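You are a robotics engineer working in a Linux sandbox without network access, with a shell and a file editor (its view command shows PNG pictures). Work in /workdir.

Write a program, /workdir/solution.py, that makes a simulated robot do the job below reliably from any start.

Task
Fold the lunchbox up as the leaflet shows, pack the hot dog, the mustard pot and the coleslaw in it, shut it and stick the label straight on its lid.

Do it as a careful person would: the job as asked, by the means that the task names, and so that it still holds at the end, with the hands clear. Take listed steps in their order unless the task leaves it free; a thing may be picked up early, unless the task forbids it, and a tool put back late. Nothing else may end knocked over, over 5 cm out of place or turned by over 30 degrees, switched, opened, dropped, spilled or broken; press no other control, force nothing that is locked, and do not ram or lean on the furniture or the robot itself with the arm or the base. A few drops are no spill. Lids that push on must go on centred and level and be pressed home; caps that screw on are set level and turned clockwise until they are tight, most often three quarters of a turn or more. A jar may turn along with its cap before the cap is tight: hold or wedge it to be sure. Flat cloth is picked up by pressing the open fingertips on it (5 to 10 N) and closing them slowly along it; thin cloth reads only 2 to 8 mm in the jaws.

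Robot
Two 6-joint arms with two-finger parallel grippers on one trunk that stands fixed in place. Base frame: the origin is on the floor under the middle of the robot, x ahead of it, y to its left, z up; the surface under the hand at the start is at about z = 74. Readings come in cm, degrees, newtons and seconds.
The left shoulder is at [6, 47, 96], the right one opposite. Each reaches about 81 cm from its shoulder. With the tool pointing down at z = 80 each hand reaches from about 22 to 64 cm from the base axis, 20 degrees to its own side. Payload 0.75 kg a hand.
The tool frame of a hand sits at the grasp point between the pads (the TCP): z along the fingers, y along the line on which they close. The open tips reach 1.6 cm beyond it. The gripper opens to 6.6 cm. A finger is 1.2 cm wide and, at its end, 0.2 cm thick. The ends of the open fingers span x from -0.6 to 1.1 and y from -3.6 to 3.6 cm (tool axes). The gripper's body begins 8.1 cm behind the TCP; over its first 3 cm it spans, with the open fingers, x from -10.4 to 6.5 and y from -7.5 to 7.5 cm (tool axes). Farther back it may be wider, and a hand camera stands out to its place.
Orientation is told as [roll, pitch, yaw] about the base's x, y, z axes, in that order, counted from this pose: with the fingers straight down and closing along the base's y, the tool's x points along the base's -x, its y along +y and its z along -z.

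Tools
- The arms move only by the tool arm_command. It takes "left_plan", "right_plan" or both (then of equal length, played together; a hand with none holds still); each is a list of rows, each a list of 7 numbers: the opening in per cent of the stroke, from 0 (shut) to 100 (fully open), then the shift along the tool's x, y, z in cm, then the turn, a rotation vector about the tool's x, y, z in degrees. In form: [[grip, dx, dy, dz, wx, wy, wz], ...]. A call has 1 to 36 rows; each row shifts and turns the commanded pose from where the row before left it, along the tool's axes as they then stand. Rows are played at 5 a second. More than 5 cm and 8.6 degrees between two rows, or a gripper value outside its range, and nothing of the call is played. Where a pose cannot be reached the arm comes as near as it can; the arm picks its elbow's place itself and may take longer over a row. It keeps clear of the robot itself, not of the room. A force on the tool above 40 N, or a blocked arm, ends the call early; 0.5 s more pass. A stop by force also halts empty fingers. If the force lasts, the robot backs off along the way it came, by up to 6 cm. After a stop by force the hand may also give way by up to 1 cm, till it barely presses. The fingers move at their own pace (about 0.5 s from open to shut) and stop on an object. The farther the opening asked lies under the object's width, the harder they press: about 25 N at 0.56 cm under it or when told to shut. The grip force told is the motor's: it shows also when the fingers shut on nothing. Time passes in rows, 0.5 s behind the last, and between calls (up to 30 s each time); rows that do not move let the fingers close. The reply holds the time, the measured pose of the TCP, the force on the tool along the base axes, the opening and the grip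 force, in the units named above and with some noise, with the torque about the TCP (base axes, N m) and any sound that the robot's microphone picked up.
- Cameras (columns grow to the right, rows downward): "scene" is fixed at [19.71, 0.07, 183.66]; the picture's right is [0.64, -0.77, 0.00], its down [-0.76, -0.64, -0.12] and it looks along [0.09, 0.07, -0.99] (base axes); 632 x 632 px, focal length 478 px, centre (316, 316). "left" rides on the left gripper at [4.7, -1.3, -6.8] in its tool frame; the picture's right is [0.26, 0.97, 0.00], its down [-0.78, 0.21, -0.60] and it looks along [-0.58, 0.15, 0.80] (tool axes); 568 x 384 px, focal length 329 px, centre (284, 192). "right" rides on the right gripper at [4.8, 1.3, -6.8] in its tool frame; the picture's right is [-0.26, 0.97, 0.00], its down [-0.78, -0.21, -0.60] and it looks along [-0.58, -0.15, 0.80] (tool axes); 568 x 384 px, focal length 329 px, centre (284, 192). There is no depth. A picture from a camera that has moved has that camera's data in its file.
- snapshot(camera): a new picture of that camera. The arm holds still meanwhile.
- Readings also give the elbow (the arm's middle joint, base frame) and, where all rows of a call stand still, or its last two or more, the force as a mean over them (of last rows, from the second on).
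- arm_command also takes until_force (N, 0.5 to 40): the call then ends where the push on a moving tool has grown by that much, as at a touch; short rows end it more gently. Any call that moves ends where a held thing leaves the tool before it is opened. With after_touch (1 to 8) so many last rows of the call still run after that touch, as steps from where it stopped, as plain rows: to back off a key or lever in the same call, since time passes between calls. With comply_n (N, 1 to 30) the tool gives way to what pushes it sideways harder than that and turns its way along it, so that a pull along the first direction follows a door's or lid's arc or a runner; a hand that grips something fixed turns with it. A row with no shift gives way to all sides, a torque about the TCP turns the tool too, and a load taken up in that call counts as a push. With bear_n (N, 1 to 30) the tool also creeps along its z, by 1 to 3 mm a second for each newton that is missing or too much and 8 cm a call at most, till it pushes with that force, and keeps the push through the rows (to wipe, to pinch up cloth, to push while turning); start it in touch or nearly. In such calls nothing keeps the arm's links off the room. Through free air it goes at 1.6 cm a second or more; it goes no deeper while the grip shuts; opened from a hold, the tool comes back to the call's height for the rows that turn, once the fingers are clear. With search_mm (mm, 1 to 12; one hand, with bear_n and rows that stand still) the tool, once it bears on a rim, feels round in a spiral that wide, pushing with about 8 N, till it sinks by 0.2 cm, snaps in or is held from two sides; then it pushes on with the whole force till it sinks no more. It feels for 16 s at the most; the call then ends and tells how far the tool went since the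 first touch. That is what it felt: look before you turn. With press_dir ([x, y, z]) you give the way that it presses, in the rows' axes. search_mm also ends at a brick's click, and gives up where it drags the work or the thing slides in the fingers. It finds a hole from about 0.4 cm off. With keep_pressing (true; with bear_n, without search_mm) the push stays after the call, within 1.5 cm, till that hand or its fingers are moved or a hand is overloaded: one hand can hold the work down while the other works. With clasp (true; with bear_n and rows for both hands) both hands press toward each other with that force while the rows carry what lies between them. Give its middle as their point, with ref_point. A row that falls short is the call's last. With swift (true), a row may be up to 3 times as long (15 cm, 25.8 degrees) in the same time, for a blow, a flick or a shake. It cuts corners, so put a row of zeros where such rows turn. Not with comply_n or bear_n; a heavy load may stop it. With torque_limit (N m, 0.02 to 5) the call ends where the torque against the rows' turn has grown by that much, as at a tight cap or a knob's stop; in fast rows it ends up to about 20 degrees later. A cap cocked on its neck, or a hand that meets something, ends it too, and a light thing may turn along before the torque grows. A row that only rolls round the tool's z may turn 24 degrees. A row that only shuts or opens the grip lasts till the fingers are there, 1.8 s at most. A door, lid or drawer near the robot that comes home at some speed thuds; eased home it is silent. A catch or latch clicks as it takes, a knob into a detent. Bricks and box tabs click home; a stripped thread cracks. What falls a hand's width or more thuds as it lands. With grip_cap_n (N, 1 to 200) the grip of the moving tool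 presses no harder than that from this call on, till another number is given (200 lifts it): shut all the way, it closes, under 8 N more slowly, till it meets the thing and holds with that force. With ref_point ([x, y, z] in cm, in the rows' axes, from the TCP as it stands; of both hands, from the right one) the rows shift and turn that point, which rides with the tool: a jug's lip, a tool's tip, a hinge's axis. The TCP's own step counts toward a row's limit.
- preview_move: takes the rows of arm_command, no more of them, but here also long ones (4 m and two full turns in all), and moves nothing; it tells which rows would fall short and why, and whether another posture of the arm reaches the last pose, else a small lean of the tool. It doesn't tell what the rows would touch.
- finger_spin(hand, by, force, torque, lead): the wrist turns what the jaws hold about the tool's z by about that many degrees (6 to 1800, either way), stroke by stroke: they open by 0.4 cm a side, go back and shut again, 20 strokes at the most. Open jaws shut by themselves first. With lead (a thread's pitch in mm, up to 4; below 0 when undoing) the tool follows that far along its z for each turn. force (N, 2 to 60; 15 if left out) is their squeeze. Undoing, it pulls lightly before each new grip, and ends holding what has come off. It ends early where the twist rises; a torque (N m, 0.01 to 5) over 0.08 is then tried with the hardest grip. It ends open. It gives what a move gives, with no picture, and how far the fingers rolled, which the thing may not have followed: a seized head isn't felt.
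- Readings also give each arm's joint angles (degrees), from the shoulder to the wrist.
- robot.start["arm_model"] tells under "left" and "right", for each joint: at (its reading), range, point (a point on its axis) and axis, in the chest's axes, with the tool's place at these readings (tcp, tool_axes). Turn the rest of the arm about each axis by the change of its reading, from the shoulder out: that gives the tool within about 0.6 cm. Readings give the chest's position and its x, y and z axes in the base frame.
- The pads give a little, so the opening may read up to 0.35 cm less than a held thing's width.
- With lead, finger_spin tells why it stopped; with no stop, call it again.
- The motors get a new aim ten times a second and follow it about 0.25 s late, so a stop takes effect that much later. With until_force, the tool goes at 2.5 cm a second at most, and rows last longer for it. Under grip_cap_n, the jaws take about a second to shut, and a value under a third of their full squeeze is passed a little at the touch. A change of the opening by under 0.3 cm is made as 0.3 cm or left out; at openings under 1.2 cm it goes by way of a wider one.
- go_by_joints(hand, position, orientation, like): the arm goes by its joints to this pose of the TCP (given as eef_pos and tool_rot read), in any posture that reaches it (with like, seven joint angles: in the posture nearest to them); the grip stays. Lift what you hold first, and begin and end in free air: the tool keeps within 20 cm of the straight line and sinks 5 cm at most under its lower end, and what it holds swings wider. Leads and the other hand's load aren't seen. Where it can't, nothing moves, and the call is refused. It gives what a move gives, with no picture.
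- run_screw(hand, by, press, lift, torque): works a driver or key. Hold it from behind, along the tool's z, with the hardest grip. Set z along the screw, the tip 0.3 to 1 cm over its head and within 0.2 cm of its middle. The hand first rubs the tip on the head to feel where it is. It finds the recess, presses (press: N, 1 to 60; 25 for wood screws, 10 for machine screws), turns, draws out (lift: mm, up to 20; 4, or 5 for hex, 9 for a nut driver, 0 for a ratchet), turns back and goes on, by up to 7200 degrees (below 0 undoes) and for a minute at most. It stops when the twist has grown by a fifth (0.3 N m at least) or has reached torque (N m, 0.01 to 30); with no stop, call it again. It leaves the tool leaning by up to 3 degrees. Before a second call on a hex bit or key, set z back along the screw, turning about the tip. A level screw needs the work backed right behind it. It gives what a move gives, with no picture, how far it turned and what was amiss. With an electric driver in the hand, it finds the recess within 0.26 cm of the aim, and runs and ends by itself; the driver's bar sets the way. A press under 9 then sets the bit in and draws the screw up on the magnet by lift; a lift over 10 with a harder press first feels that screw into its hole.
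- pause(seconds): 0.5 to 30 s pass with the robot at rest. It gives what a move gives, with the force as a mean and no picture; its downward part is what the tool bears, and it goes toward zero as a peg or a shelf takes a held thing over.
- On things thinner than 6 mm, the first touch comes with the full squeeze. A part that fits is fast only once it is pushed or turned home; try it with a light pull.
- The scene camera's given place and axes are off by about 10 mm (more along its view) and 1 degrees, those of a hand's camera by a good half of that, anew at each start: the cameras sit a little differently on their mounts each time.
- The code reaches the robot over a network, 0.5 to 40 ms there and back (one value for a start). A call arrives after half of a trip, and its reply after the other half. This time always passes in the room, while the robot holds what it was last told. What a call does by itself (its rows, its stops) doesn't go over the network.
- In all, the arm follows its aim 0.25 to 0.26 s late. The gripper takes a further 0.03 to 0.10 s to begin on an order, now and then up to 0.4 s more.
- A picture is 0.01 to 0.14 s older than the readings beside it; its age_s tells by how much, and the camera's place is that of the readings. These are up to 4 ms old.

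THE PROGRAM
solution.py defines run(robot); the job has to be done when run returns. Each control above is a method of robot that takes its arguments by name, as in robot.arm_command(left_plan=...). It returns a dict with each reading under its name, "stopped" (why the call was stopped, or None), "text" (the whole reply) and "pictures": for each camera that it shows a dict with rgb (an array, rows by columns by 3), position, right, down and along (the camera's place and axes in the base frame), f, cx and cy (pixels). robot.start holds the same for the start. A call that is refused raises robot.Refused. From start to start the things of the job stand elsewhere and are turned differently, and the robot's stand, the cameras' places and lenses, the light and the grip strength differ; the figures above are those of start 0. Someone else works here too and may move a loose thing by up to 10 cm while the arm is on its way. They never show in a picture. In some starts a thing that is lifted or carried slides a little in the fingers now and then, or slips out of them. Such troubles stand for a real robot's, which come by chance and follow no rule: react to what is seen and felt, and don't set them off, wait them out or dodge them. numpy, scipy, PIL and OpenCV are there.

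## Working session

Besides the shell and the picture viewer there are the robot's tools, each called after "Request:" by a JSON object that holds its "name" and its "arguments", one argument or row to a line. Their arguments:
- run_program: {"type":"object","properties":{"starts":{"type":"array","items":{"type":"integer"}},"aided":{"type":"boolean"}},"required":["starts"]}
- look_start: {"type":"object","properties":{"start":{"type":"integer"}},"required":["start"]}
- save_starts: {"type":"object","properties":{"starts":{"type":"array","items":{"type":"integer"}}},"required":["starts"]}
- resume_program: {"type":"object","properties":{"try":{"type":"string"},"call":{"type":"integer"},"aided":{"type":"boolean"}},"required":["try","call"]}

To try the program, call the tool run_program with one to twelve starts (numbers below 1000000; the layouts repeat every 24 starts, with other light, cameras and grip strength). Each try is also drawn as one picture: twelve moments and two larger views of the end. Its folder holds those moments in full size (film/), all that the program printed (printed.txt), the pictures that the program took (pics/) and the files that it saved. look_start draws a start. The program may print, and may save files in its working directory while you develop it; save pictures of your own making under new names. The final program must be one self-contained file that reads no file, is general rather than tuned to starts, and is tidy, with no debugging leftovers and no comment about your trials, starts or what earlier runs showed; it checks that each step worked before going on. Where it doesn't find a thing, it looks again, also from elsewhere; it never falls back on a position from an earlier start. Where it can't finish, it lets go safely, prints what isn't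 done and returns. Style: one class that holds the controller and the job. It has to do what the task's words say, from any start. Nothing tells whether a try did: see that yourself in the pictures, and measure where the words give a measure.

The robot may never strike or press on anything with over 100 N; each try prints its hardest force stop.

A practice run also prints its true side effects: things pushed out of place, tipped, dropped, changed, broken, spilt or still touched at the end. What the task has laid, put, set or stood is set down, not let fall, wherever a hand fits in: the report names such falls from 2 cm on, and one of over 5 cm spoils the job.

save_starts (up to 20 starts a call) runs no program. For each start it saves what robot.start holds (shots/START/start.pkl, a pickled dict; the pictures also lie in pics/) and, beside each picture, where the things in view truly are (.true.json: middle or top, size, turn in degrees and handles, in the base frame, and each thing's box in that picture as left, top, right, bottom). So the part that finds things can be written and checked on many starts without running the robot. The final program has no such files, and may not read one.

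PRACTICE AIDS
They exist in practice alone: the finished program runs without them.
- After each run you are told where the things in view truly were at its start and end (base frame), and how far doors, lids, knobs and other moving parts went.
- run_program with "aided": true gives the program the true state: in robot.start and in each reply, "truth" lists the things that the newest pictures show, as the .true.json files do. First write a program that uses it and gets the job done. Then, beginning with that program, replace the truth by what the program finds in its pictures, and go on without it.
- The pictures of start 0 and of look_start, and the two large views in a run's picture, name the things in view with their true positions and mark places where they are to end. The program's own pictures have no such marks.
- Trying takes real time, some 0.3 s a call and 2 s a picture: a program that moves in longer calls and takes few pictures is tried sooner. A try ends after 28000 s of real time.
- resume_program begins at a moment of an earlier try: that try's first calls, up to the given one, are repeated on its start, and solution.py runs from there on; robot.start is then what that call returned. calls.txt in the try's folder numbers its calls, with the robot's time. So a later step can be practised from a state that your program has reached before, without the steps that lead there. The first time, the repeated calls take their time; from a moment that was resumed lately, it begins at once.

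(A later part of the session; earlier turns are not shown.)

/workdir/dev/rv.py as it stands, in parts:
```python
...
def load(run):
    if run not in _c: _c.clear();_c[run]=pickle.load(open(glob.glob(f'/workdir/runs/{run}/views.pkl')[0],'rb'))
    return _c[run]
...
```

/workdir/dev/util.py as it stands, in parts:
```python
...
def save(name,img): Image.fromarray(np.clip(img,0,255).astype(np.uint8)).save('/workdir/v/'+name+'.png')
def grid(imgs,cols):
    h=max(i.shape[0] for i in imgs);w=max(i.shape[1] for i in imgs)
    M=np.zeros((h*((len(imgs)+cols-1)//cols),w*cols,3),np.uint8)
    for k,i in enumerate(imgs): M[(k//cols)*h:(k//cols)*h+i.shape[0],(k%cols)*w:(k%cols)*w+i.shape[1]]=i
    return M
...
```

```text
truly, at the start (base frame, cm): lunchbox middle [28.3, 5.2, 74.1], turned -124.0 degrees; hot dog middle [30.7, 41.2, 75.8], turned -117.0 degrees; lunchbox inside top [28.7, 5.0, 74.3], turned -124.0 degrees; mustard pot middle [53.9, 36.6, 75.3], turned -120.0 degrees; coleslaw middle [63.8, 28.5, 75.7], turned 70.0 degrees; label middle [34.1, -27.2, 81.5], turned -83.0 degrees; lunchbox right back ear middle [29.1, -10.7, 74.1], turned to 0.0 degrees (shut 90.0, open 0.0); lunchbox back wall middle [36.3, -0.1, 74.1], turned to -0.0 degrees (shut 90.0, open 0.0); lunchbox right outer wall middle [20.9, -6.0, 74.1], turned to 0.0 degrees (shut 90.0, open 0.0); lunchbox right wall top middle [18.9, -8.9, 74.1], turned to 0.0 degrees (shut 90.0, open 0.0); lunchbox right lid wing middle [37.8, -14.9, 74.1], turned to 0.0 degrees (shut 90.0, open 0.0); lunchbox right inner wall middle [17.0, -11.8, 74.1], turned to 0.0 degrees (shut 90.0, open 0.0); lunchbox lid middle [44.1, -5.2, 74.1], turned to -0.0 degrees (shut 90.0, open 0.0); lunchbox front wall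 middle [20.4, 10.5, 74.1], turned to 0.0 degrees (shut 90.0, open 0.0); lunchbox left inner wall middle [39.6, 22.2, 74.1], turned to 0.0 degrees (shut 90.0, open 0.0); lunchbox left wall top middle [37.7, 19.4, 74.1], turned to 0.0 degrees (shut 90.0, open 0.0)
truly, at the end (base frame, cm): label middle [38.9, 4.8, 80.4], turned -89.0 degrees; pink runner stone middle [35.0, -56.0, 74.9], turned -90.0 degrees; label feeder middle [36.7, -26.9, 77.7], turned -83.0 degrees; crank arm middle [43.1, -60.7, 76.8], turned -90.0 degrees; grey bed stone middle [35.0, -65.0, 74.9], turned -90.0 degrees; mill bridge middle [48.5, -61.5, 76.4], turned -90.0 degrees; parts rest middle [46.5, -61.5, 74.8], turned -90.0 degrees; lunchbox left wall top middle [38.8, 16.2, 80.5], turned to 83.2 degrees (shut 90.0, open 0.0); lunchbox left outer wall middle [38.8, 16.6, 77.3], turned to 89.6 degrees (shut 90.0, open 0.0); lunchbox left inner wall middle [38.8, 15.9, 77.4], turned to 96.1 degrees (shut 90.0, open 0.0); lunchbox left lid wing middle [38.9, 15.3, 77.9], turned to 92.2 degrees (shut 90.0, open 0.0); lunchbox lid middle [38.9, 6.2, 80.2], turned to 91.5 degrees (shut 90.0, open 0.0); lunchbox front wall middle [32.4, 6.2, 77.3], turned to 89.3 degrees (shut 90.0, open 0.0); lunchbox tuck flap middle [32.7, 6.2, 77.2], turned to 88.1 degrees (shut 90.0, open 0.0)
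truly, parts that move: lunchbox right back ear turns from 90 (shut) to 0 (open) degrees: 0 at the start, -34.6 to 151 on the way, 89.6 at the end; lunchbox back wall turns from 90 (shut) to 0 (open) degrees: -0 at the start, -0.1 to 149.6 on the way, 90.7 at the end; lunchbox right outer wall turns from 90 (shut) to 0 (open) degrees: 0 at the start, 0 to 90.4 on the way, 89.6 at the end; lunchbox right wall top turns from 90 (shut) to 0 (open) degrees: 0 at the start, 0 to 99.5 on the way, 92.1 at the end; lunchbox right lid wing turns from 90 (shut) to 0 (open) degrees: 0 at the start, -8.6 to 154 on the way, 91.7 at the end; lunchbox right inner wall turns from 90 (shut) to 0 (open) degrees: 0 at the start, -0.1 to 109.8 on the way, 87.2 at the end; lunchbox lid turns from 90 (shut) to 0 (open) degrees: -0 at the start, -3.1 to 91.5 on the way, 91.5 at the end; lunchbox front wall turns from 90 (shut) to 0 (open) degrees: 0 at the start, 0 to 146.4 on the way, 89.3 at the end
The lunchbox is packed and labelled.

start 148: the program ran to its end; ended at 884 s after 481 calls; force stops 0; side effects: none; picture: runs/159_start148/film.png
truly, at the start (base frame, cm): lunchbox middle [30.8, 11.4, 74.2], turned -73.0 degrees; hot dog middle [30.5, 39.3, 76.0], turned 45.0 degrees; lunchbox inside top [31.2, 11.5, 74.3], turned -73.0 degrees; mustard pot middle [45.0, 29.9, 75.6], turned 51.0 degrees; coleslaw middle [51.8, 44.0, 75.7], turned 136.0 degrees; label middle [43.4, -35.1, 81.5], turned -90.0 degrees; lunchbox right front ear middle [25.7, -3.7, 74.2], turned to -0.0 degrees (shut 90.0, open 0.0); lunchbox left lid wing middle [45.6, 28.1, 74.1], turned to -0.0 degrees (shut 90.0, open 0.0); lunchbox right outer wall middle [34.9, -1.5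, 74.2], turned to 0.0 degrees (shut 90.0, open 0.0); lunchbox right wall top middle [35.9, -4.8, 74.2], turned to 0.0 degrees (shut 90.0, open 0.0); lunchbox left back ear middle [36.0, 26.5, 74.2], turned to 0.0 degrees (shut 90.0, open 0.0); lunchbox right inner wall middle [37.0, -8.1, 74.2], turned to -0.0 degrees (shut 90.0, open 0.0); lunchbox front wall middle [21.8, 8.5, 74.2], turned to -0.0 degrees (shut 90.0, open 0.0); lunchbox left inner wall middle [24.7, 30.8, 74.2], turned to -0.0 degrees (shut 90.0, open 0.0); lunchbox right back ear middle [43.7, 1.9, 74.1], turned to 0.0 degrees (shut 90.0, open 0.0); lunchbox left wall top middle [25.7, 27.6, 74.2], turned to -0.0 degrees (shut 90.0, open 0.0)
truly, at the end (base frame, cm): label middle [38.2, 4.1, 80.4], turned -91.0 degrees; thumb nut middle [25.0, -54.5, 74.8], turned -180.0 degrees; pink runner stone middle [35.0, -56.0, 74.9], turned -90.0 degrees; label feeder middle [46.0, -35.1, 77.7], turned -90.0 degrees; thumb nut middle [25.0, -60.5, 74.8], turned -180.0 degrees; crank arm middle [43.1, -60.7, 76.8], turned -90.0 degrees; grey bed stone middle [35.0, -65.0, 74.9], turned -90.0 degrees; catch cup middle [26.0, -68.0, 76.7], turned -90.0 degrees; mill bridge middle [48.5, -61.5, 76.4], turned -90.0 degrees; parts rest middle [46.5, -61.5, 74.8], turned -90.0 degrees; lunchbox left wall top middle [38.5, 16.1, 80.5], turned to 82.3 degrees (shut 90.0, open 0.0); lunchbox left outer wall middle [38.5, 16.4, 77.3], turned to 89.6 degrees (shut 90.0, open 0.0); lunchbox left inner wall middle [38.5, 15.7, 77.4], turned to 96.9 degrees (shut 90.0, open 0.0); lunchbox left lid wing middle [38.5, 15.2, 77.9], turned to 90.9 degrees (shut 90.0, open 0.0); lunchbox lid middle [38.4, 6.1, 80.2],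 turned to 91.1 degrees (shut 90.0, open 0.0); lunchbox front wall middle [31.9, 6.1, 77.3], turned to 89.3 degrees (shut 90.0, open 0.0)
truly, parts that move: lunchbox right front ear turns from 90 (shut) to 0 (open) degrees: -0 at the start, -23.6 to 148.2 on the way, 89.6 at the end; lunchbox left lid wing turns from 90 (shut) to 0 (open) degrees: -0 at the start, -23.8 to 153.9 on the way, 90.9 at the end; lunchbox right outer wall turns from 90 (shut) to 0 (open) degrees: 0 at the start, 0 to 90.4 on the way, 89.6 at the end; lunchbox right wall top turns from 90 (shut) to 0 (open) degrees: 0 at the start, 0 to 99.7 on the way, 93.5 at the end; lunchbox left back ear turns from 90 (shut) to 0 (open) degrees: 0 at the start, -35.9 to 147.5 on the way, 89.6 at the end; lunchbox right inner wall turns from 90 (shut) to 0 (open) degrees: -0 at the start, -0 to 107.7 on the way, 85.9 at the end; lunchbox front wall turns from 90 (shut) to 0 (open) degrees: -0 at the start, -0 to 146.5 on the way, 89.3 at the end; lunchbox left inner wall turns from 90 (shut) to 0 (open) degrees: -0 at the start, -0 to 110.3 on the way, 96.9 at the end
The lunchbox is packed and labelled.

start 149: the program ran to its end; ended at 885 s after 484 calls; force stops 0; side effects: none; picture: runs/159_start149/film.png
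truly, at the start (base frame, cm): lunchbox middle [28.4, 3.4, 74.1], turned -85.0 degrees; hot dog middle [28.0, 33.9, 75.8], turned -180.0 degrees; lunchbox inside top [28.8, 3.4, 74.3], turned -85.0 degrees; mustard pot middle [44.0, 47.1, 75.3], turned 131.0 degrees; coleslaw middle [42.8, 35.3, 75.7], turned 57.0 degrees; label middle [31.0, -33.8, 81.5], turned -111.0 degrees; lunchbox back wall middle [37.9, 4.2, 74.1], turned to -0.0 degrees (shut 90.0, open 0.0); lunchbox right back ear middle [38.9, -8.6, 74.1], turned to 0.0 degrees (shut 90.0, open 0.0); lunchbox right outer wall middle [29.6, -10.1, 74.1], turned to 0.0 degrees (shut 90.0, open 0.0); lunchbox lid middle [47.3, 5.0, 74.1], turned to -0.0 degrees (shut 90.0, open 0.0); lunchbox right lid wing middle [48.4, -6.5, 74.1], turned to 0.0 degrees (shut 90.0, open 0.0); lunchbox right wall top middle [29.9, -13.5, 74.1], turned to 0.0 degrees (shut 90.0, open 0.0); lunchbox front wall middle [18.9, 2.6, 74.1], turned to 0.0 degrees (shut 90.0, open 0.0); lunchbox left back ear middle [36.7, 17.0, 74.1], turned to 0.0 degrees (shut 90.0, open 0.0); lunchbox right inner wall middle [30.2, -16.9, 74.1], turned to 0.0 degrees (shut 90.0, open 0.0); lunchbox left outer wall middle [27.2, 16.8, 74.1], turned to 0.0 degrees (shut 90.0, open 0.0)
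truly, at the end (base frame, cm): label middle [37.1, 4.1, 80.4], turned -88.0 degrees; label feeder middle [33.5, -34.7, 77.7], turned -111.0 degrees; thumb nut middle [25.0, -54.5, 74.8], turned 180.0 degrees; pink runner stone middle [35.0, -56.0, 74.9], turned -90.0 degrees; thumb nut middle [25.0, -60.5, 74.8], turned 180.0 degrees; crank arm middle [43.1, -60.7, 76.8], turned -90.0 degrees; grey bed stone middle [35.0, -65.0, 74.9], turned -90.0 degrees; catch cup middle [26.0, -68.0, 76.7], turned -90.0 degrees; lunchbox left wall top middle [37.1, 16.1, 80.5], turned to 82.0 degrees (shut 90.0, open 0.0); mill bridge middle [48.5, -61.5, 76.4], turned -90.0 degrees; parts rest middle [46.5, -61.5, 74.8], turned -90.0 degrees; lunchbox left outer wall middle [37.1, 16.5, 77.3], turned to 89.6 degrees (shut 90.0, open 0.0); lunchbox left inner wall middle [37.1, 15.8, 77.4], turned to 97.3 degrees (shut 90.0, open 0.0); lunchbox left lid wing middle [37.2, 15.2, 77.9], turned to 92.3 degrees (shut 90.0, open 0.0); lunchbox lid middle [37.5, 6.1, 80.2], turned to 91.5 degrees (shut 90.0, open 0.0); lunchbox front wall middle [30.9, 5.9, 77.3], turned to 89.3 degrees (shut 90.0, open 0.0)
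truly, parts that move: lunchbox back wall turns from 90 (shut) to 0 (open) degrees: -0 at the start, -0.1 to 149.4 on the way, 90.7 at the end; lunchbox right back ear turns from 90 (shut) to 0 (open) degrees: 0 at the start, -33.8 to 148.3 on the way, 89.6 at the end; lunchbox right outer wall turns from 90 (shut) to 0 (open) degrees: 0 at the start, 0 to 90.4 on the way, 89.6 at the end; lunchbox lid turns from 90 (shut) to 0 (open) degrees: -0 at the start, -4.1 to 91.5 on the way, 91.5 at the end; lunchbox right lid wing turns from 90 (shut) to 0 (open) degrees: 0 at the start, -9 to 155.1 on the way, 92.3 at the end; lunchbox right wall top turns from 90 (shut) to 0 (open) degrees: 0 at the start, 0 to 99.6 on the way, 89.2 at the end; lunchbox front wall turns from 90 (shut) to 0 (open) degrees: 0 at the start, 0 to 147.8 on the way, 89.3 at the end; lunchbox left back ear turns from 90 (shut) to 0 (open) degrees: 0 at the start, -33.8 to 147.8 on the way, 89.6 at the end
The lunchbox is packed and labelled.

start 150: the program ran to its end; ended at 896 s after 497 calls; force stops 0; side effects: none; picture: runs/159_start150/film.png
truly, at the start (base frame, cm): lunchbox middle [30.9, 14.9, 74.2], turned -94.0 degrees; hot dog middle [38.7, 40.9, 76.0], turned -126.0 degrees; lunchbox inside top [31.3, 14.9, 74.3], turned -94.0 degrees; mustard pot middle [52.1, 29.2, 75.5], turned 105.0 degrees; coleslaw middle [53.6, 40.9, 75.7], turned 58.0 degrees; label middle [33.7, -33.0, 81.5], turned -98.0 degrees; lunchbox right outer wall middle [30.1, 1.4, 74.2], turned to 0.0 degrees (shut 90.0, open 0.0); lunchbox right wall top middle [29.9, -2.0, 74.2], turned to -0.0 degrees (shut 90.0, open 0.0); lunchbox right front ear middle [20.7, 2.7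, 74.2], turned to -0.0 degrees (shut 90.0, open 0.0); lunchbox right inner wall middle [29.7, -5.5, 74.2], turned to -0.0 degrees (shut 90.0, open 0.0); lunchbox right back ear middle [39.5, 1.5, 74.1], turned to 0.0 degrees (shut 90.0, open 0.0); lunchbox front wall middle [21.4, 15.5, 74.2], turned to -0.0 degrees (shut 90.0, open 0.0); lunchbox back wall middle [40.4, 14.3, 74.2], turned to 0.0 degrees (shut 90.0, open 0.0); lunchbox right lid wing middle [49.2, 2.2, 74.2], turned to 0.0 degrees (shut 90.0, open 0.0); lunchbox left inner wall middle [32.1, 35.3, 74.2], turned to -0.0 degrees (shut 90.0, open 0.0); lunchbox left wall top middle [31.9, 31.9, 74.2], turned to -0.0 degrees (shut 90.0, open 0.0)
truly, at the end (base frame, cm): label middle [38.3, 3.9, 80.4], turned -90.0 degrees; label feeder middle [36.2, -33.4, 77.7], turned -98.0 degrees; pink runner stone middle [35.0, -56.0, 74.9], turned -90.0 degrees; crank arm middle [43.1, -60.7, 76.8], turned -90.0 degrees; mill bridge middle [48.5, -61.5, 76.4], turned -90.0 degrees; parts rest middle [46.5, -61.5, 74.8], turned -90.0 degrees; lunchbox left wall top middle [38.4, 16.0, 80.5], turned to 83.5 degrees (shut 90.0, open 0.0); lunchbox left outer wall middle [38.4, 16.4, 77.3], turned to 89.6 degrees (shut 90.0, open 0.0); lunchbox left inner wall middle [38.4, 15.7, 77.4], turned to 95.8 degrees (shut 90.0, open 0.0); lunchbox left lid wing middle [38.4, 15.1, 77.9], turned to 92.9 degrees (shut 90.0, open 0.0); lunchbox lid middle [38.4, 6.0, 80.2], turned to 91.5 degrees (shut 90.0, open 0.0); lunchbox front wall middle [31.9, 6.0, 77.3], turned to 89.3 degrees (shut 90.0, open 0.0); lunchbox tuck flap middle [32.2, 6.0, 77.2], turned to 88.1 degrees (shut 90.0, open 0.0)
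truly, parts that move: lunchbox right outer wall turns from 90 (shut) to 0 (open) degrees: 0 at the start, 0 to 90.4 on the way, 89.6 at the end; lunchbox right wall top turns from 90 (shut) to 0 (open) degrees: -0 at the start, -0 to 99.7 on the way, 88.9 at the end; lunchbox right front ear turns from 90 (shut) to 0 (open) degrees: -0 at the start, -26.3 to 148.8 on the way, 89.6 at the end; lunchbox right inner wall turns from 90 (shut) to 0 (open) degrees: -0 at the start, -0 to 109.4 on the way, 90.5 at the end; lunchbox right back ear turns from 90 (shut) to 0 (open) degrees: 0 at the start, -36.5 to 148.3 on the way, 89.6 at the end; lunchbox front wall turns from 90 (shut) to 0 (open) degrees: -0 at the start, -0 to 147.4 on the way, 89.3 at the end; lunchbox back wall turns from 90 (shut) to 0 (open) degrees: 0 at the start, 0 to 150 on the way, 90.6 at the end; lunchbox right lid wing turns from 90 (shut) to 0 (open) degrees: 0 at the start, -8.5 to 155.7 on the way, 92.7 at the end
The lunchbox is packed and labelled.

start 151: the program ran to its end; ended at 912 s after 508 calls; force stops 0; side effects: none; picture: runs/159_start151/film.png
truly, at the start (base frame, cm): lunchbox middle [33.2, 6.5, 74.1], turned -76.0 degrees; hot dog middle [29.1, 36.6, 75.8], turned -22.0 degrees; lunchbox inside top [33.6, 6.6, 74.3], turned -76.0 degrees; mustard pot middle [43.1, 29.3, 75.3], turned -20.0 degrees; coleslaw middle [43.0, 44.9, 75.7], turned -3.0 degrees; label middle [45.7, -31.7, 81.5], turned -66.0 degrees; lunchbox left inner wall middle [28.1, 26.3, 74.1], turned to 0.0 degrees (shut 90.0, open 0.0); lunchbox right front ear middle [27.2, -8.3, 74.1], turned to -0.0 degrees (shut 90.0, open 0.0); lunchbox left back ear middle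 [39.1, 21.3, 74.1], turned to 0.0 degrees (shut 90.0, open 0.0); lunchbox right outer wall middle [36.5, -6.6, 74.1], turned to 0.0 degrees (shut 90.0, open 0.0); lunchbox front wall middle [24.0, 4.1, 74.1], turned to 0.0 degrees (shut 90.0, open 0.0); lunchbox left wall top middle [29.0, 22.9, 74.1], turned to 0.0 degrees (shut 90.0, open 0.0); lunchbox right wall top middle [37.4, -10.0, 74.1], turned to 0.0 degrees (shut 90.0, open 0.0); lunchbox left lid wing middle [48.8, 22.4, 74.1], turned to 0.0 degrees (shut 90.0, open 0.0); lunchbox left outer wall middle [29.8, 19.6, 74.1], turned to 0.0 degrees (shut 90.0, open 0.0); lunchbox right inner wall middle [38.2, -13.3, 74.1], turned to 0.0 degrees (shut 90.0, open 0.0)
truly, at the end (base frame, cm): label middle [38.0, 3.7, 80.4], turned -91.0 degrees; pink runner stone middle [35.0, -56.0, 74.9], turned -90.0 degrees; crank arm middle [43.1, -60.7, 76.8], turned -90.0 degrees; label feeder middle [48.1, -30.6, 77.7], turned -66.0 degrees; grey bed stone middle [35.0, -65.0, 74.9], turned -90.0 degrees; mill bridge middle [48.5, -61.5, 76.4], turned -90.0 degrees; parts rest middle [46.5, -61.5, 74.8], turned -90.0 degrees; lunchbox left wall top middle [38.3, 15.6, 80.5], turned to 82.7 degrees (shut 90.0, open 0.0); lunchbox left outer wall middle [38.3, 15.9, 77.3], turned to 89.6 degrees (shut 90.0, open 0.0); lunchbox left inner wall middle [38.3, 15.2, 77.4], turned to 96.6 degrees (shut 90.0, open 0.0); lunchbox left lid wing middle [38.3, 14.7, 77.9], turned to 91.1 degrees (shut 90.0, open 0.0); lunchbox lid middle [38.2, 5.6, 80.2], turned to 91.5 degrees (shut 90.0, open 0.0); lunchbox front wall middle [31.7, 5.7, 77.3], turned to 89.3 degrees (shut 90.0, open 0.0); lunchbox tuck flap middle [32.0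, 5.7, 77.2], turned to 88.1 degrees (shut 90.0, open 0.0)
truly, parts that move: lunchbox left inner wall turns from 90 (shut) to 0 (open) degrees: 0 at the start, 0 to 109.8 on the way, 96.6 at the end; lunchbox right front ear turns from 90 (shut) to 0 (open) degrees: -0 at the start, -26.9 to 151.5 on the way, 89.6 at the end; lunchbox left back ear turns from 90 (shut) to 0 (open) degrees: 0 at the start, -38.1 to 150 on the way, 89.6 at the end; lunchbox right outer wall turns from 90 (shut) to 0 (open) degrees: 0 at the start, 0 to 90.4 on the way, 89.6 at the end; lunchbox front wall turns from 90 (shut) to 0 (open) degrees: 0 at the start, 0 to 147.6 on the way, 89.3 at the end; lunchbox left wall top turns from 90 (shut) to 0 (open) degrees: 0 at the start, 0 to 99.2 on the way, 82.7 at the end; lunchbox right wall top turns from 90 (shut) to 0 (open) degrees: 0 at the start, 0 to 99.6 on the way, 93.6 at the end; lunchbox left lid wing turns from 90 (shut) to 0 (open) degrees: 0 at the start, -27.8 to 154.5 on the way, 91.1 at the end
The lunchbox is packed and labelled.

start 152: the program ran to its end; ended at 936 s after 527 calls; force stops 0; side effects: none; picture: runs/159_start152/film.png
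truly, at the start (base frame, cm): lunchbox middle [32.1, 5.8, 74.1], turned -73.0 degrees; hot dog middle [33.8, 42.2, 75.8], turned 40.0 degrees; lunchbox inside top [32.5, 5.9, 74.3], turned -73.0 degrees; mustard pot middle [58.5, 41.4, 75.3], turned 151.0 degrees; coleslaw middle [47.9, 34.2, 75.7], turned -7.0 degrees; label middle [33.4, -28.8, 81.5], turned -122.0 degrees; lunchbox right front ear middle [26.7, -9.2, 74.1], turned to -0.0 degrees (shut 90.0, open 0.0); lunchbox front wall middle [22.9, 3.0, 74.1], turned to 0.0 degrees (shut 90.0, open 0.0); lunchbox right outer wall middle [35.9, -7.2, 74.1], turned to 0.0 degrees (shut 90.0, open 0.0); lunchbox right wall top middle [36.9, -10.5, 74.1], turned to 0.0 degrees (shut 90.0, open 0.0); lunchbox right inner wall middle [37.9, -13.8, 74.1], turned to 0.0 degrees (shut 90.0, open 0.0); lunchbox right back ear middle [44.8, -3.9, 74.1], turned to 0.0 degrees (shut 90.0, open 0.0); lunchbox back wall middle [41.2, 8.5, 74.1], turned to -0.0 degrees (shut 90.0, open 0.0); lunchbox left front ear middle [19.4, 15.4, 74.1], turned to -0.0 degrees (shut 90.0, open 0.0); lunchbox left outer wall middle [28.2, 18.7, 74.1], turned to 0.0 degrees (shut 90.0, open 0.0); lunchbox left wall top middle [27.2, 22.0, 74.1], turned to 0.0 degrees (shut 90.0, open 0.0)
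truly, at the end (base frame, cm): label middle [38.2, 4.1, 80.4], turned -91.0 degrees; label feeder middle [35.6, -30.2, 77.7], turned -122.0 degrees; pink runner stone middle [35.0, -56.0, 74.9], turned -90.0 degrees; crank arm middle [43.1, -60.7, 76.8], turned -90.0 degrees; grey bed stone middle [35.0, -65.0, 74.9], turned -90.0 degrees; mill bridge middle [48.5, -61.5, 76.4], turned -90.0 degrees; parts rest middle [46.5, -61.5, 74.8], turned -90.0 degrees; lunchbox left wall top middle [38.5, 16.1, 80.5], turned to 83.3 degrees (shut 90.0, open 0.0); lunchbox left outer wall middle [38.5, 16.5, 77.3], turned to 89.6 degrees (shut 90.0, open 0.0); lunchbox left inner wall middle [38.5, 15.7, 77.4], turned to 96.0 degrees (shut 90.0, open 0.0); lunchbox left lid wing middle [38.5, 15.2, 77.9], turned to 92.1 degrees (shut 90.0, open 0.0); lunchbox lid middle [38.4, 6.1, 80.2], turned to 91.4 degrees (shut 90.0, open 0.0); lunchbox front wall middle [31.9, 6.2, 77.3], turned to 89.3 degrees (shut 90.0, open 0.0); lunchbox tuck flap middle [32.2, 6.2, 77.2], turned to 88.1 degrees (shut 90.0, open 0.0)
truly, parts that move: lunchbox right front ear turns from 90 (shut) to 0 (open) degrees: -0 at the start, -22.6 to 149.3 on the way, 89.6 at the end; lunchbox front wall turns from 90 (shut) to 0 (open) degrees: 0 at the start, 0 to 146.1 on the way, 89.3 at the end; lunchbox right outer wall turns from 90 (shut) to 0 (open) degrees: 0 at the start, 0 to 90.4 on the way, 89.6 at the end; lunchbox right wall top turns from 90 (shut) to 0 (open) degrees: 0 at the start, 0 to 99.5 on the way, 92.9 at the end; lunchbox right inner wall turns from 90 (shut) to 0 (open) degrees: 0 at the start, 0 to 107.3 on the way, 86.4 at the end; lunchbox right back ear turns from 90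 (shut) to 0 (open) degrees: 0 at the start, -33.1 to 148.3 on the way, 89.6 at the end; lunchbox back wall turns from 90 (shut) to 0 (open) degrees: -0 at the start, -0.1 to 149.2 on the way, 90.7 at the end; lunchbox left front ear turns from 90 (shut) to 0 (open) degrees: -0 at the start, -22.6 to 154.8 on the way, 89.6 at the end
The lunchbox is packed and labelled.

start 153: the program ran to its end; ended at 925 s after 508 calls; force stops 0; side effects: none; picture: runs/159_start153/film.png
truly, at the start (base frame, cm): lunchbox middle [26.6, 25.8, 74.2], turned -107.0 degrees; hot dog middle [30.6, 52.0, 76.0], turned -82.0 degrees; lunchbox inside top [27.0, 25.7, 74.3], turned -107.0 degrees; mustard pot middle [47.1, 52.2, 75.3], turned 165.0 degrees; coleslaw middle [58.3, 38.2, 75.7], turned -162.0 degrees; label middle [29.4, -25.2, 81.5], turned -94.0 degrees; lunchbox right back ear middle [32.0, 10.8, 74.2], turned to -0.0 degrees (shut 90.0, open 0.0); lunchbox right inner wall middle [20.8, 6.2, 74.2], turned to -0.0 degrees (shut 90.0, open 0.0); lunchbox right wall top middle [21.8, 9.5, 74.2], turned to -0.0 degrees (shut 90.0, open 0.0); lunchbox right outer wall middle [22.8, 12.9, 74.2], turned to 0.0 degrees (shut 90.0, open 0.0); lunchbox right lid wing middle [41.6, 9.3, 74.2], turned to 0.0 degrees (shut 90.0, open 0.0); lunchbox back wall middle [35.8, 23.1, 74.2], turned to -0.0 degrees (shut 90.0, open 0.0); lunchbox lid middle [44.8, 20.4, 74.2], turned to 0.0 degrees (shut 90.0, open 0.0); lunchbox left outer wall middle [30.5, 38.7, 74.2], turned to 0.0 degrees (shut 90.0, open 0.0); lunchbox left front ear middle [21.3, 40.8, 74.1], turned to -0.0 degrees (shut 90.0, open 0.0); lunchbox left wall top middle [31.5,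 42.1, 74.2], turned to -0.0 degrees (shut 90.0, open 0.0)
truly, at the end (base frame, cm): lunchbox middle [38.4, 6.4, 74.1], turned -91.0 degrees; label middle [38.3, 4.3, 80.4], turned -90.0 degrees; pink runner stone middle [35.0, -46.0, 74.9], turned -90.0 degrees; thumb nut middle [25.0, -44.5, 74.8], turned 180.0 degrees; thumb nut middle [25.0, -50.5, 74.8], turned 180.0 degrees; grey bed stone middle [35.0, -55.0, 74.9], turned -90.0 degrees; crank arm middle [43.1, -50.7, 76.8], turned -90.0 degrees; catch cup middle [26.0, -58.0, 76.7], turned -90.0 degrees; label feeder middle [32.0, -25.4, 77.7], turned -94.0 degrees; mill bridge middle [48.5, -51.5, 76.4], turned -90.0 degrees; parts rest middle [46.5, -51.5, 74.8], turned -90.0 degrees; lunchbox left wall top middle [38.5, 16.4, 80.5], turned to 82.7 degrees (shut 90.0, open 0.0); lunchbox left outer wall middle [38.5, 16.7, 77.3], turned to 89.6 degrees (shut 90.0, open 0.0); lunchbox left inner wall middle [38.5, 16.0, 77.4], turned to 96.6 degrees (shut 90.0, open 0.0); lunchbox left lid wing middle [38.6, 15.5, 77.9], turned to 92.1 degrees (shut 90.0, open 0.0); iron mill base middle [39.0, -75.0, 79.4], turned -90.0 degrees
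truly, parts that move: lunchbox right back ear turns from 90 (shut) to 0 (open) degrees: -0 at the start, -34.2 to 149.5 on the way, 89.6 at the end; lunchbox right inner wall turns from 90 (shut) to 0 (open) degrees: -0 at the start, -0 to 110 on the way, 96.8 at the end; lunchbox right wall top turns from 90 (shut) to 0 (open) degrees: -0 at the start, -0 to 99.6 on the way, 82.5 at the end; lunchbox right outer wall turns from 90 (shut) to 0 (open) degrees: 0 at the start, 0 to 90.4 on the way, 89.6 at the end; lunchbox right lid wing turns from 90 (shut) to 0 (open) degrees: 0 at the start, -10.4 to 153.2 on the way, 90.7 at the end; lunchbox back wall turns from 90 (shut) to 0 (open) degrees: -0 at the start, -0 to 149.5 on the way, 90.7 at the end; lunchbox lid turns from 90 (shut) to 0 (open) degrees: 0 at the start, -5.8 to 91.5 on the way, 91.5 at the end; lunchbox left outer wall turns from 90 (shut) to 0 (open) degrees: 0 at the start, 0 to 90.4 on the way, 89.6 at the end
The lunchbox is packed and labelled.

start 154: the program ran to its end; ended at 924 s after 523 calls; force stops 0; side effects: none; picture: runs/159_start154/film.png
truly, at the start (base frame, cm): lunchbox middle [29.7, 15.2, 74.1], turned -62.0 degrees; hot dog middle [42.6, 34.9, 76.1], turned 15.0 degrees; lunchbox inside top [30.1, 15.4, 74.3], turned -62.0 degrees; mustard pot middle [54.4, 46.0, 75.3], turned 158.0 degrees; coleslaw middle [35.1, 45.7, 75.7], turned 1.0 degrees; label middle [42.4, -34.1, 81.5], turned -84.0 degrees; lunchbox right front ear middle [27.4, -0.6, 74.2], turned to -0.0 degrees (shut 90.0, open 0.0); lunchbox right outer wall middle [36.0, 3.2, 74.2], turned to -0.0 degrees (shut 90.0, open 0.0); lunchbox right wall top middle [37.6,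 0.2, 74.2], turned to -0.0 degrees (shut 90.0, open 0.0); lunchbox front wall middle [21.3, 10.7, 74.1], turned to 0.0 degrees (shut 90.0, open 0.0); lunchbox right inner wall middle [39.2, -2.9, 74.2], turned to -0.0 degrees (shut 90.0, open 0.0); lunchbox right back ear middle [44.1, 8.2, 74.1], turned to 0.0 degrees (shut 90.0, open 0.0); lunchbox back wall middle [38.2, 19.6, 74.1], turned to -0.0 degrees (shut 90.0, open 0.0); lunchbox left lid wing middle [41.2, 34.3, 74.1], turned to -0.0 degrees (shut 90.0, open 0.0); lunchbox left outer wall middle [23.4, 27.1, 74.2], turned to 0.0 degrees (shut 90.0, open 0.0); lunchbox left back ear middle [32.1, 31.0, 74.2], turned to 0.0 degrees (shut 90.0, open 0.0)
truly, at the end (base frame, cm): label middle [39.0, 4.8, 80.4], turned -87.0 degrees; thumb nut middle [25.0, -54.5, 74.8], turned 180.0 degrees; pink runner stone middle [35.0, -56.0, 74.9], turned -90.0 degrees; label feeder middle [45.0, -33.8, 77.7], turned -84.0 degrees; crank arm middle [43.1, -60.7, 76.8], turned -90.0 degrees; grey bed stone middle [35.0, -65.0, 74.9], turned -90.0 degrees; lunchbox left wall top middle [38.4, 16.5, 80.5], turned to 81.9 degrees (shut 90.0, open 0.0); mill bridge middle [48.5, -61.5, 76.4], turned -90.0 degrees; parts rest middle [46.5, -61.5, 74.8], turned -90.0 degrees; lunchbox left outer wall middle [38.3, 16.8, 77.3], turned to 89.6 degrees (shut 90.0, open 0.0); lunchbox left inner wall middle [38.4, 16.1, 77.4], turned to 97.4 degrees (shut 90.0, open 0.0); lunchbox left lid wing middle [38.4, 15.6, 77.9], turned to 92.2 degrees (shut 90.0, open 0.0); lunchbox lid middle [38.8, 6.5, 80.2], turned to 91.5 degrees (shut 90.0, open 0.0); lunchbox front wall middle [32.3, 6.2, 77.3], turned to 89.4 degrees (shut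 90.0, open 0.0); lunchbox tuck flap middle [32.6, 6.3, 77.2], turned to 88.1 degrees (shut 90.0, open 0.0)
truly, parts that move: lunchbox right front ear turns from 90 (shut) to 0 (open) degrees: -0 at the start, -27.8 to 148.9 on the way, 89.6 at the end; lunchbox right outer wall turns from 90 (shut) to 0 (open) degrees: -0 at the start, -0 to 90.4 on the way, 89.6 at the end; lunchbox right wall top turns from 90 (shut) to 0 (open) degrees: -0 at the start, -0 to 99.6 on the way, 84.3 at the end; lunchbox front wall turns from 90 (shut) to 0 (open) degrees: 0 at the start, 0 to 148.3 on the way, 89.4 at the end; lunchbox right inner wall turns from 90 (shut) to 0 (open) degrees: -0 at the start, -0.1 to 103.5 on the way, 95 at the end; lunchbox right back ear turns from 90 (shut) to 0 (open) degrees: 0 at the start, -34.3 to 149.2 on the way, 89.6 at the end; lunchbox back wall turns from 90 (shut) to 0 (open) degrees: -0 at the start, -0.1 to 149.5 on the way, 90.7 at the end; lunchbox left lid wing turns from 90 (shut) to 0 (open) degrees: -0 at the start, -26.6 to 155.3 on the way, 92.2 at the end
The lunchbox is packed and labelled.

start 155: the program ran to its end; ended at 941 s after 536 calls; force stops 0; side effects: none; picture: runs/159_start155/film.png
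truly, at the start (base frame, cm): lunchbox middle [31.7, 8.8, 74.2], turned -69.0 degrees; hot dog middle [24.1, 39.4, 76.0], turned -60.0 degrees; lunchbox inside top [32.1, 9.0, 74.3], turned -69.0 degrees; mustard pot middle [45.7, 38.0, 75.3], turned -170.0 degrees; coleslaw middle [43.7, 28.5, 76.0], turned 70.0 degrees; label middle [39.1, -30.0, 81.5], turned -116.0 degrees; lunchbox left back ear middle [35.8, 24.3, 74.2], turned to 0.0 degrees (shut 90.0, open 0.0); lunchbox left inner wall middle [24.3, 27.9, 74.1], turned to -0.0 degrees (shut 90.0, open 0.0); lunchbox left wall top middle [25.5, 24.7, 74.2], turned to -0.0 degrees (shut 90.0, open 0.0); lunchbox left lid wing middle [45.3, 26.6, 74.1], turned to -0.0 degrees (shut 90.0, open 0.0); lunchbox left outer wall middle [26.8, 21.4, 74.2], turned to 0.0 degrees (shut 90.0, open 0.0); lunchbox right front ear middle [27.6, -6.6, 74.2], turned to -0.0 degrees (shut 90.0, open 0.0); lunchbox right outer wall middle [36.6, -3.7, 74.1], turned to 0.0 degrees (shut 90.0, open 0.0); lunchbox back wall middle [40.6, 12.3, 74.2], turned to 0.0 degrees (shut 90.0, open 0.0); lunchbox front wall middle [22.8, 5.4, 74.2], turned to 0.0 degrees (shut 90.0, open 0.0); lunchbox right wall top middle [37.9, -7.0, 74.1], turned to 0.0 degrees (shut 90.0, open 0.0)
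truly, at the end (base frame, cm): label middle [38.2, 4.0, 80.4], turned -91.0 degrees; thumb nut middle [25.0, -54.5, 74.8], turned 180.0 degrees; pink runner stone middle [35.0, -56.0, 74.9], turned -90.0 degrees; label feeder middle [41.4, -31.2, 77.7], turned -116.0 degrees; thumb nut middle [25.0, -60.5, 74.8], turned 180.0 degrees; crank arm middle [43.1, -60.7, 76.8], turned -90.0 degrees; grey bed stone middle [35.0, -65.0, 74.9], turned -90.0 degrees; catch cup middle [26.0, -68.0, 76.7], turned -90.0 degrees; mill bridge middle [48.5, -61.5, 76.4], turned -90.0 degrees; parts rest middle [46.5, -61.5, 74.8], turned -90.0 degrees; lunchbox left wall top middle [38.3, 16.0, 80.5], turned to 81.9 degrees (shut 90.0, open 0.0); lunchbox left outer wall middle [38.3, 16.4, 77.3], turned to 89.6 degrees (shut 90.0, open 0.0); lunchbox left inner wall middle [38.3, 15.6, 77.4], turned to 97.4 degrees (shut 90.0, open 0.0); lunchbox left lid wing middle [38.3, 15.1, 77.9], turned to 91.9 degrees (shut 90.0, open 0.0); lunchbox lid middle [38.2, 6.0, 80.2], turned to 91.5 degrees (shut 90.0, open 0.0); lunchbox front wall middle [31.7, 6.1, 77.3], turned to 89.4 degrees (shut 90.0, open 0.0)
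truly, parts that move: lunchbox left back ear turns from 90 (shut) to 0 (open) degrees: 0 at the start, -31.7 to 142.7 on the way, 89.6 at the end; lunchbox left inner wall turns from 90 (shut) to 0 (open) degrees: -0 at the start, -0 to 110.1 on the way, 97.4 at the end; lunchbox left wall top turns from 90 (shut) to 0 (open) degrees: -0 at the start, -0 to 99.5 on the way, 81.9 at the end; lunchbox left lid wing turns from 90 (shut) to 0 (open) degrees: -0 at the start, -21.5 to 154.3 on the way, 91.9 at the end; lunchbox left outer wall turns from 90 (shut) to 0 (open) degrees: 0 at the start, 0 to 90.4 on the way, 89.6 at the end; lunchbox right front ear turns from 90 (shut) to 0 (open) degrees: -0 at the start, -23.4 to 145.7 on the way, 89.6 at the end; lunchbox right outer wall turns from 90 (shut) to 0 (open) degrees: 0 at the start, 0 to 90.4 on the way, 89.6 at the end; lunchbox back wall turns from 90 (shut) to 0 (open) degrees: 0 at the start, 0 to 148.9 on the way, 90.6 at the end
The lunchbox is packed and labelled.
```

```bash
cd /workdir; ls runs/159_start146 runs/159_start146/film; ls runs/159_start144/pics | grep png | tail -45 | tr '\n' ' '; echo; head -c 600 runs/159_start146/calls.txt; echo; grep -n -i -E 'thud|left the tool|stopped' runs/159_start1*/calls.txt | cut -c1-170 | head -30
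```

```text
runs/159_start146:
calls.txt
film
film.png
pics
printed.txt
solution.py

runs/159_start146/film:
00_0s.png
01_69s.png
02_119s.png
03_211s.png
04_368s.png
05_484s.png
06_564s.png
07_673s.png
08_799s.png
09_871s.png
10_915s.png
11_986s.png
398_scene.png 400_left.png 402_left.png 403_right.png 404_scene.png 406_left.png 408_left.png 411_left.png 413_left.png 415_left.png 424_left.png 425_scene.png 427_left.png 433_right.png 434_scene.png 443_right.png 444_scene.png 447_left.png 448_right.png 449_scene.png 454_left.png 455_scene.png 464_left.png 465_scene.png 468_left.png 469_scene.png 477_left.png 478_scene.png 481_left.png 482_right.png 483_scene.png 496_left.png 497_right.png 498_scene.png 500_right.png 502_right.png 508_left.png 509_scene.png 513_left.png 524_left.png 525_right.png 526_scene.png 533_left.png 534_right.png 535_scene.png 
1 1.3 s go_by_joints
2 3.8 s go_by_joints
3 3.8 s snapshot
4 8.6 s arm_command
5 8.6 s snapshot
6 12.2 s arm_command
7 12.2 s snapshot
8 13.8 s arm_command
9 13.9 s snapshot
10 17.3 s arm_command
11 17.3 s snapshot
12 20.3 s arm_command
13 20.3 s snapshot
14 22.5 s arm_command
15 22.5 s snapshot
16 27.5 s arm_command
17 30.1 s arm_command
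18 30.1 s snapshot
19 33.9 s arm_command
20 33.9 s snapshot
21 35.6 s arm_command
22 35.6 s snapshot
23 39.0 s arm_command
24 39.1 s snapshot
25 41.9 s arm_command
26 41.9 s snapshot
27 43.9 s arm_command
28 43.9 s snapshot
29 47.9 s arm_command
30 47.9 s sna
```

View /workdir/runs/159_start146/film.png

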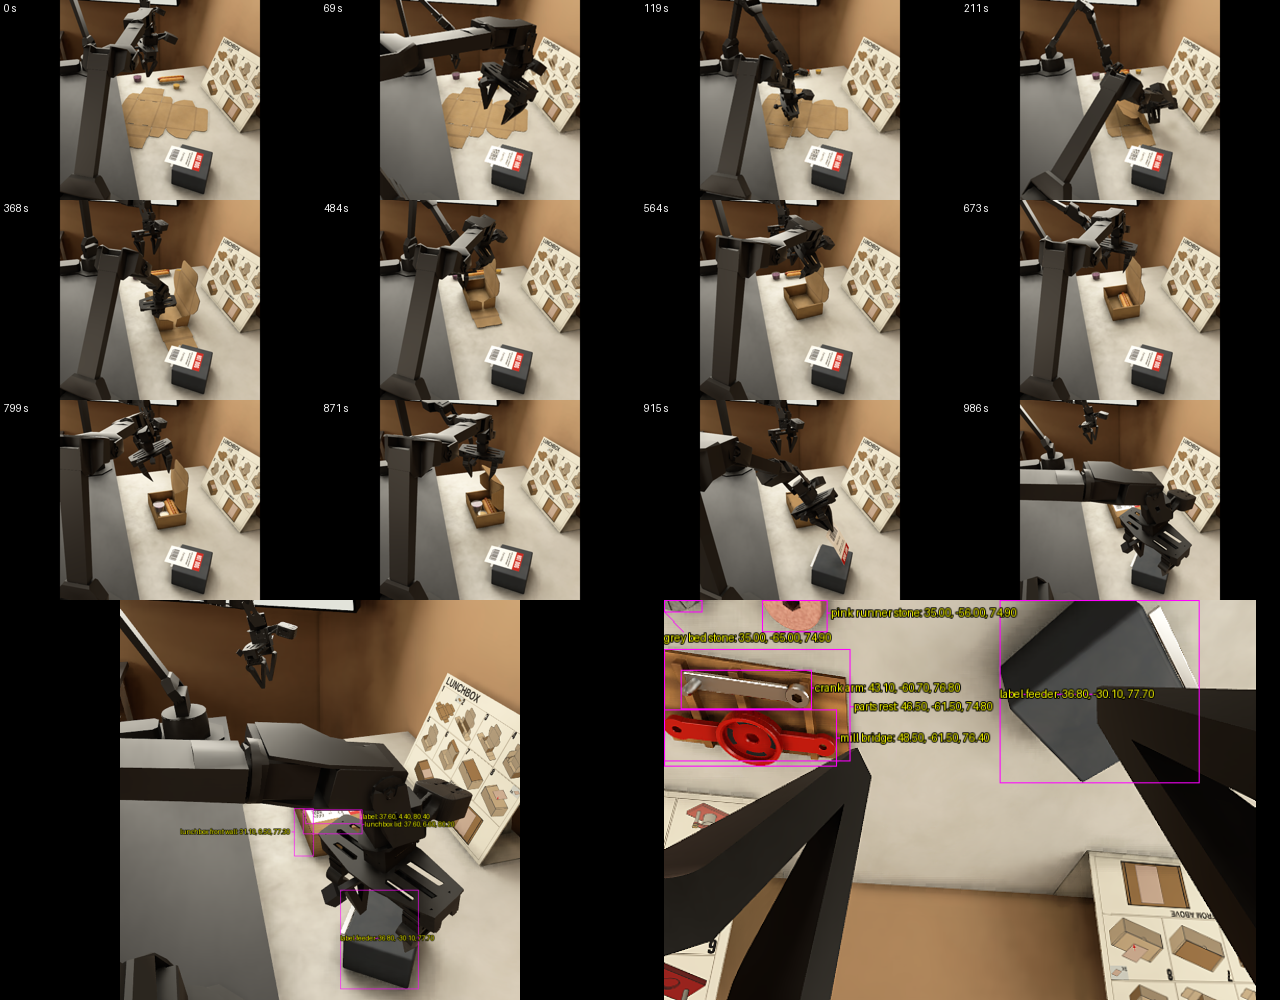

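```bash
cd /workdir/dev; cat > sheet.py <<'EOF'
import sys,glob,json,os
import numpy as np,cv2
from PIL import Image
from util import grid,save
def top(f,z,k=11):
    im=np.array(Image.open(f).convert('RGB'));p=json.load(open(f[:-3]+'json'))
    R=np.array([p['right'],p['down'],p['along']]).T
    ys,xs=np.meshgrid(np.arange(19,-7,-1/k),np.arange(47.5,29,-1/k))
    L=(np.dstack([xs,ys,0*xs+z])-p['position'])@R;u=(L[...,:2]/L[...,2:]*p['f']+[p['cx'],p['cy']]).astype(np.float32)
    return cv2.remap(im,u[...,0],u[...,1],cv2.INTER_CUBIC)
A,B=[],[]
for r in sorted(glob.glob(f'/workdir/runs/{sys.argv[1]}_start*')):
    P=sorted(glob.glob(r+'/pics/*.png'));kind=[f[:-4].split('_')[-1] for f in P]
    tr=[i for i in range(len(P)-2) if kind[i:i+3]==['left','right','scene']]
    a=top(P[tr[-4]+2],78);b=top(P[tr[-1]+2],80.4)
    for im,L in((a,A),(b,B)): cv2.putText(im,r[-3:],(4,20),0,.7,(0,120,0),2);L.append(im)
save('inside',grid(A,4));save('lids',grid(B,4))
EOF
python3 sheet.py 159; cd ../runs/159_start146; awk '$2>555 && $2<665' calls.txt | awk '{printf "%s:%s:%s ",$1,$2,substr($4,1,3)}'
```

```text
309:557.6:arm 310:559.7:arm 311:563.4:arm 312:563.4:sna 313:563.5:sna 314:563.5:sna 315:568.2:arm 316:569.7:arm 317:571.4:arm 318:573.2:arm 319:573.9:arm 320:574.0:sna 321:574.0:sna 322:575.2:arm 323:577.4:arm 324:577.4:sna 325:580.3:arm 326:580.3:sna 327:581.9:arm 328:582.7:arm 329:582.7:sna 330:583.9:arm 331:583.9:sna 332:585.1:arm 333:585.2:sna 334:587.8:arm 335:588.5:arm 336:593.1:arm 337:593.9:go_ 338:594.6:go_ 339:598.8:arm 340:603.5:arm 341:604.3:go_ 342:606.6:arm 343:611.0:arm 344:611.7:go_ 345:615.8:arm 346:615.8:sna 347:615.8:sna 348:615.9:sna 349:621.2:arm 350:622.8:arm 351:624.3:arm 352:625.2:arm 353:625.2:sna 354:625.2:sna 355:626.4:arm 356:628.6:arm 357:628.6:sna 358:630.9:arm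 359:630.9:sna 360:632.1:arm 361:632.9:arm 362:632.9:sna 363:634.1:arm 364:634.1:sna 365:635.5:arm 366:635.6:sna 367:638.6:arm 368:639.3:arm 369:644.7:arm 370:648.0:arm 371:649.8:arm 372:651.1:arm 373:653.6:arm 374:656.6:arm 375:656.6:sna 376:656.7:sna 377:659.0:arm 378:659.0:sna 379:661.1:arm 
```

View /workdir/v/inside.png

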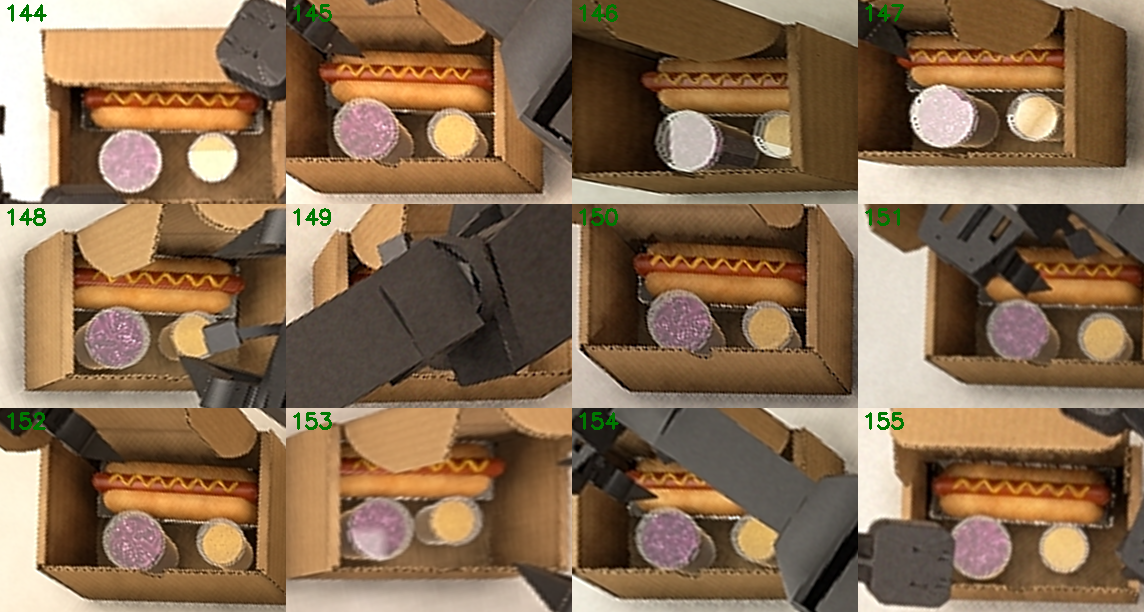

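View /workdir/v/lids.png

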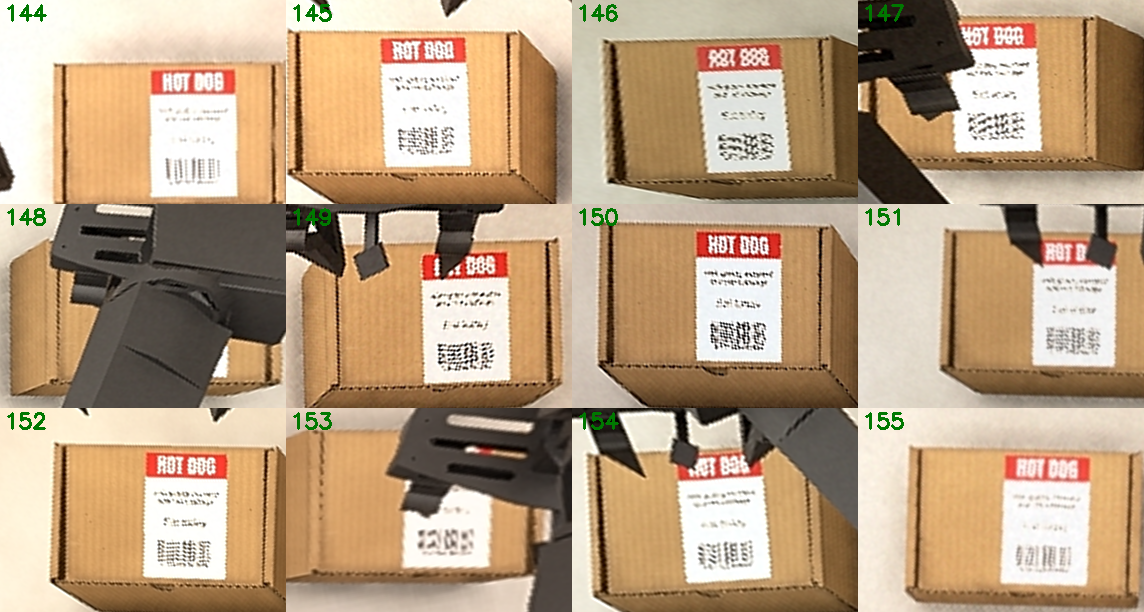

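```bash
cd /workdir/dev; ls ../runs/159_start146/pics | grep png | awk -F_ '$1>345 && $1<395' | tr '\n' ' '; python3 - <<'EOF'
import glob,cv2,numpy as np
from PIL import Image
from util import grid,save
def pics(r): return sorted(glob.glob(f'/workdir/runs/159_start{r}/pics/*.png'))
def triple(r,k):
    P=pics(r);kind=[f[:-4].split('_')[-1] for f in P]
    i=[i for i in range(len(P)-2) if kind[i:i+3]==['left','right','scene']][k];return P[i:i+2]
def bycall(r,c):
    S=[int(l.split()[0]) for l in open(f'/workdir/runs/159_start{r}/calls.txt') if 'snapshot' in l];P=pics(r);return P[len(P)-len(S)+S.index(c)]
fs=[*triple(149,-4),triple(148,-1)[0],bycall(146,324),bycall(146,333),bycall(146,357)]
ims=[]
for f in fs:
    im=np.ascontiguousarray(np.array(Image.open(f).convert('RGB'))[::-1,::-1]);cv2.putText(im,f.split('start')[1].replace('/pics/',' ')[:-4],(4,24),0,.9,(0,200,0),2);ims.append(im)
save('a',cv2.resize(grid(ims,3),None,fx=.7,fy=.7,interpolation=cv2.INTER_AREA))
EOF
cd ..; cmp solution.py runs/159_start155/solution.py && echo same; grep -n '#' solution.py | grep -v -- '# ----' | cut -c1-130
```

```text
346_scene.png 352_left.png 353_scene.png 356_left.png 358_left.png 361_left.png 363_left.png 365_left.png 379_left.png 380_right.png 381_scene.png 386_left.png 387_scene.png 390_left.png 392_left.png same
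20:# p is the middle between the ends of the fingers; push is a force that the hand is to exert there.
36:JOINT_GIVE = np.array([.3, .25, .18, .5, .6, 1.0])  # degrees per N m
40:GAZE = {hand: np.array([-.448, .11 * SIDE[hand], .887]) for hand in HANDS}  # between the fingertips
43:# x and y at which each is set down in the box, and the hand's azimuth and tilt there
48:# Places to which the box is brought so that both arms reach what they have to.
466:                # Card that gives way between the fingers is reported like a lost grip.
```

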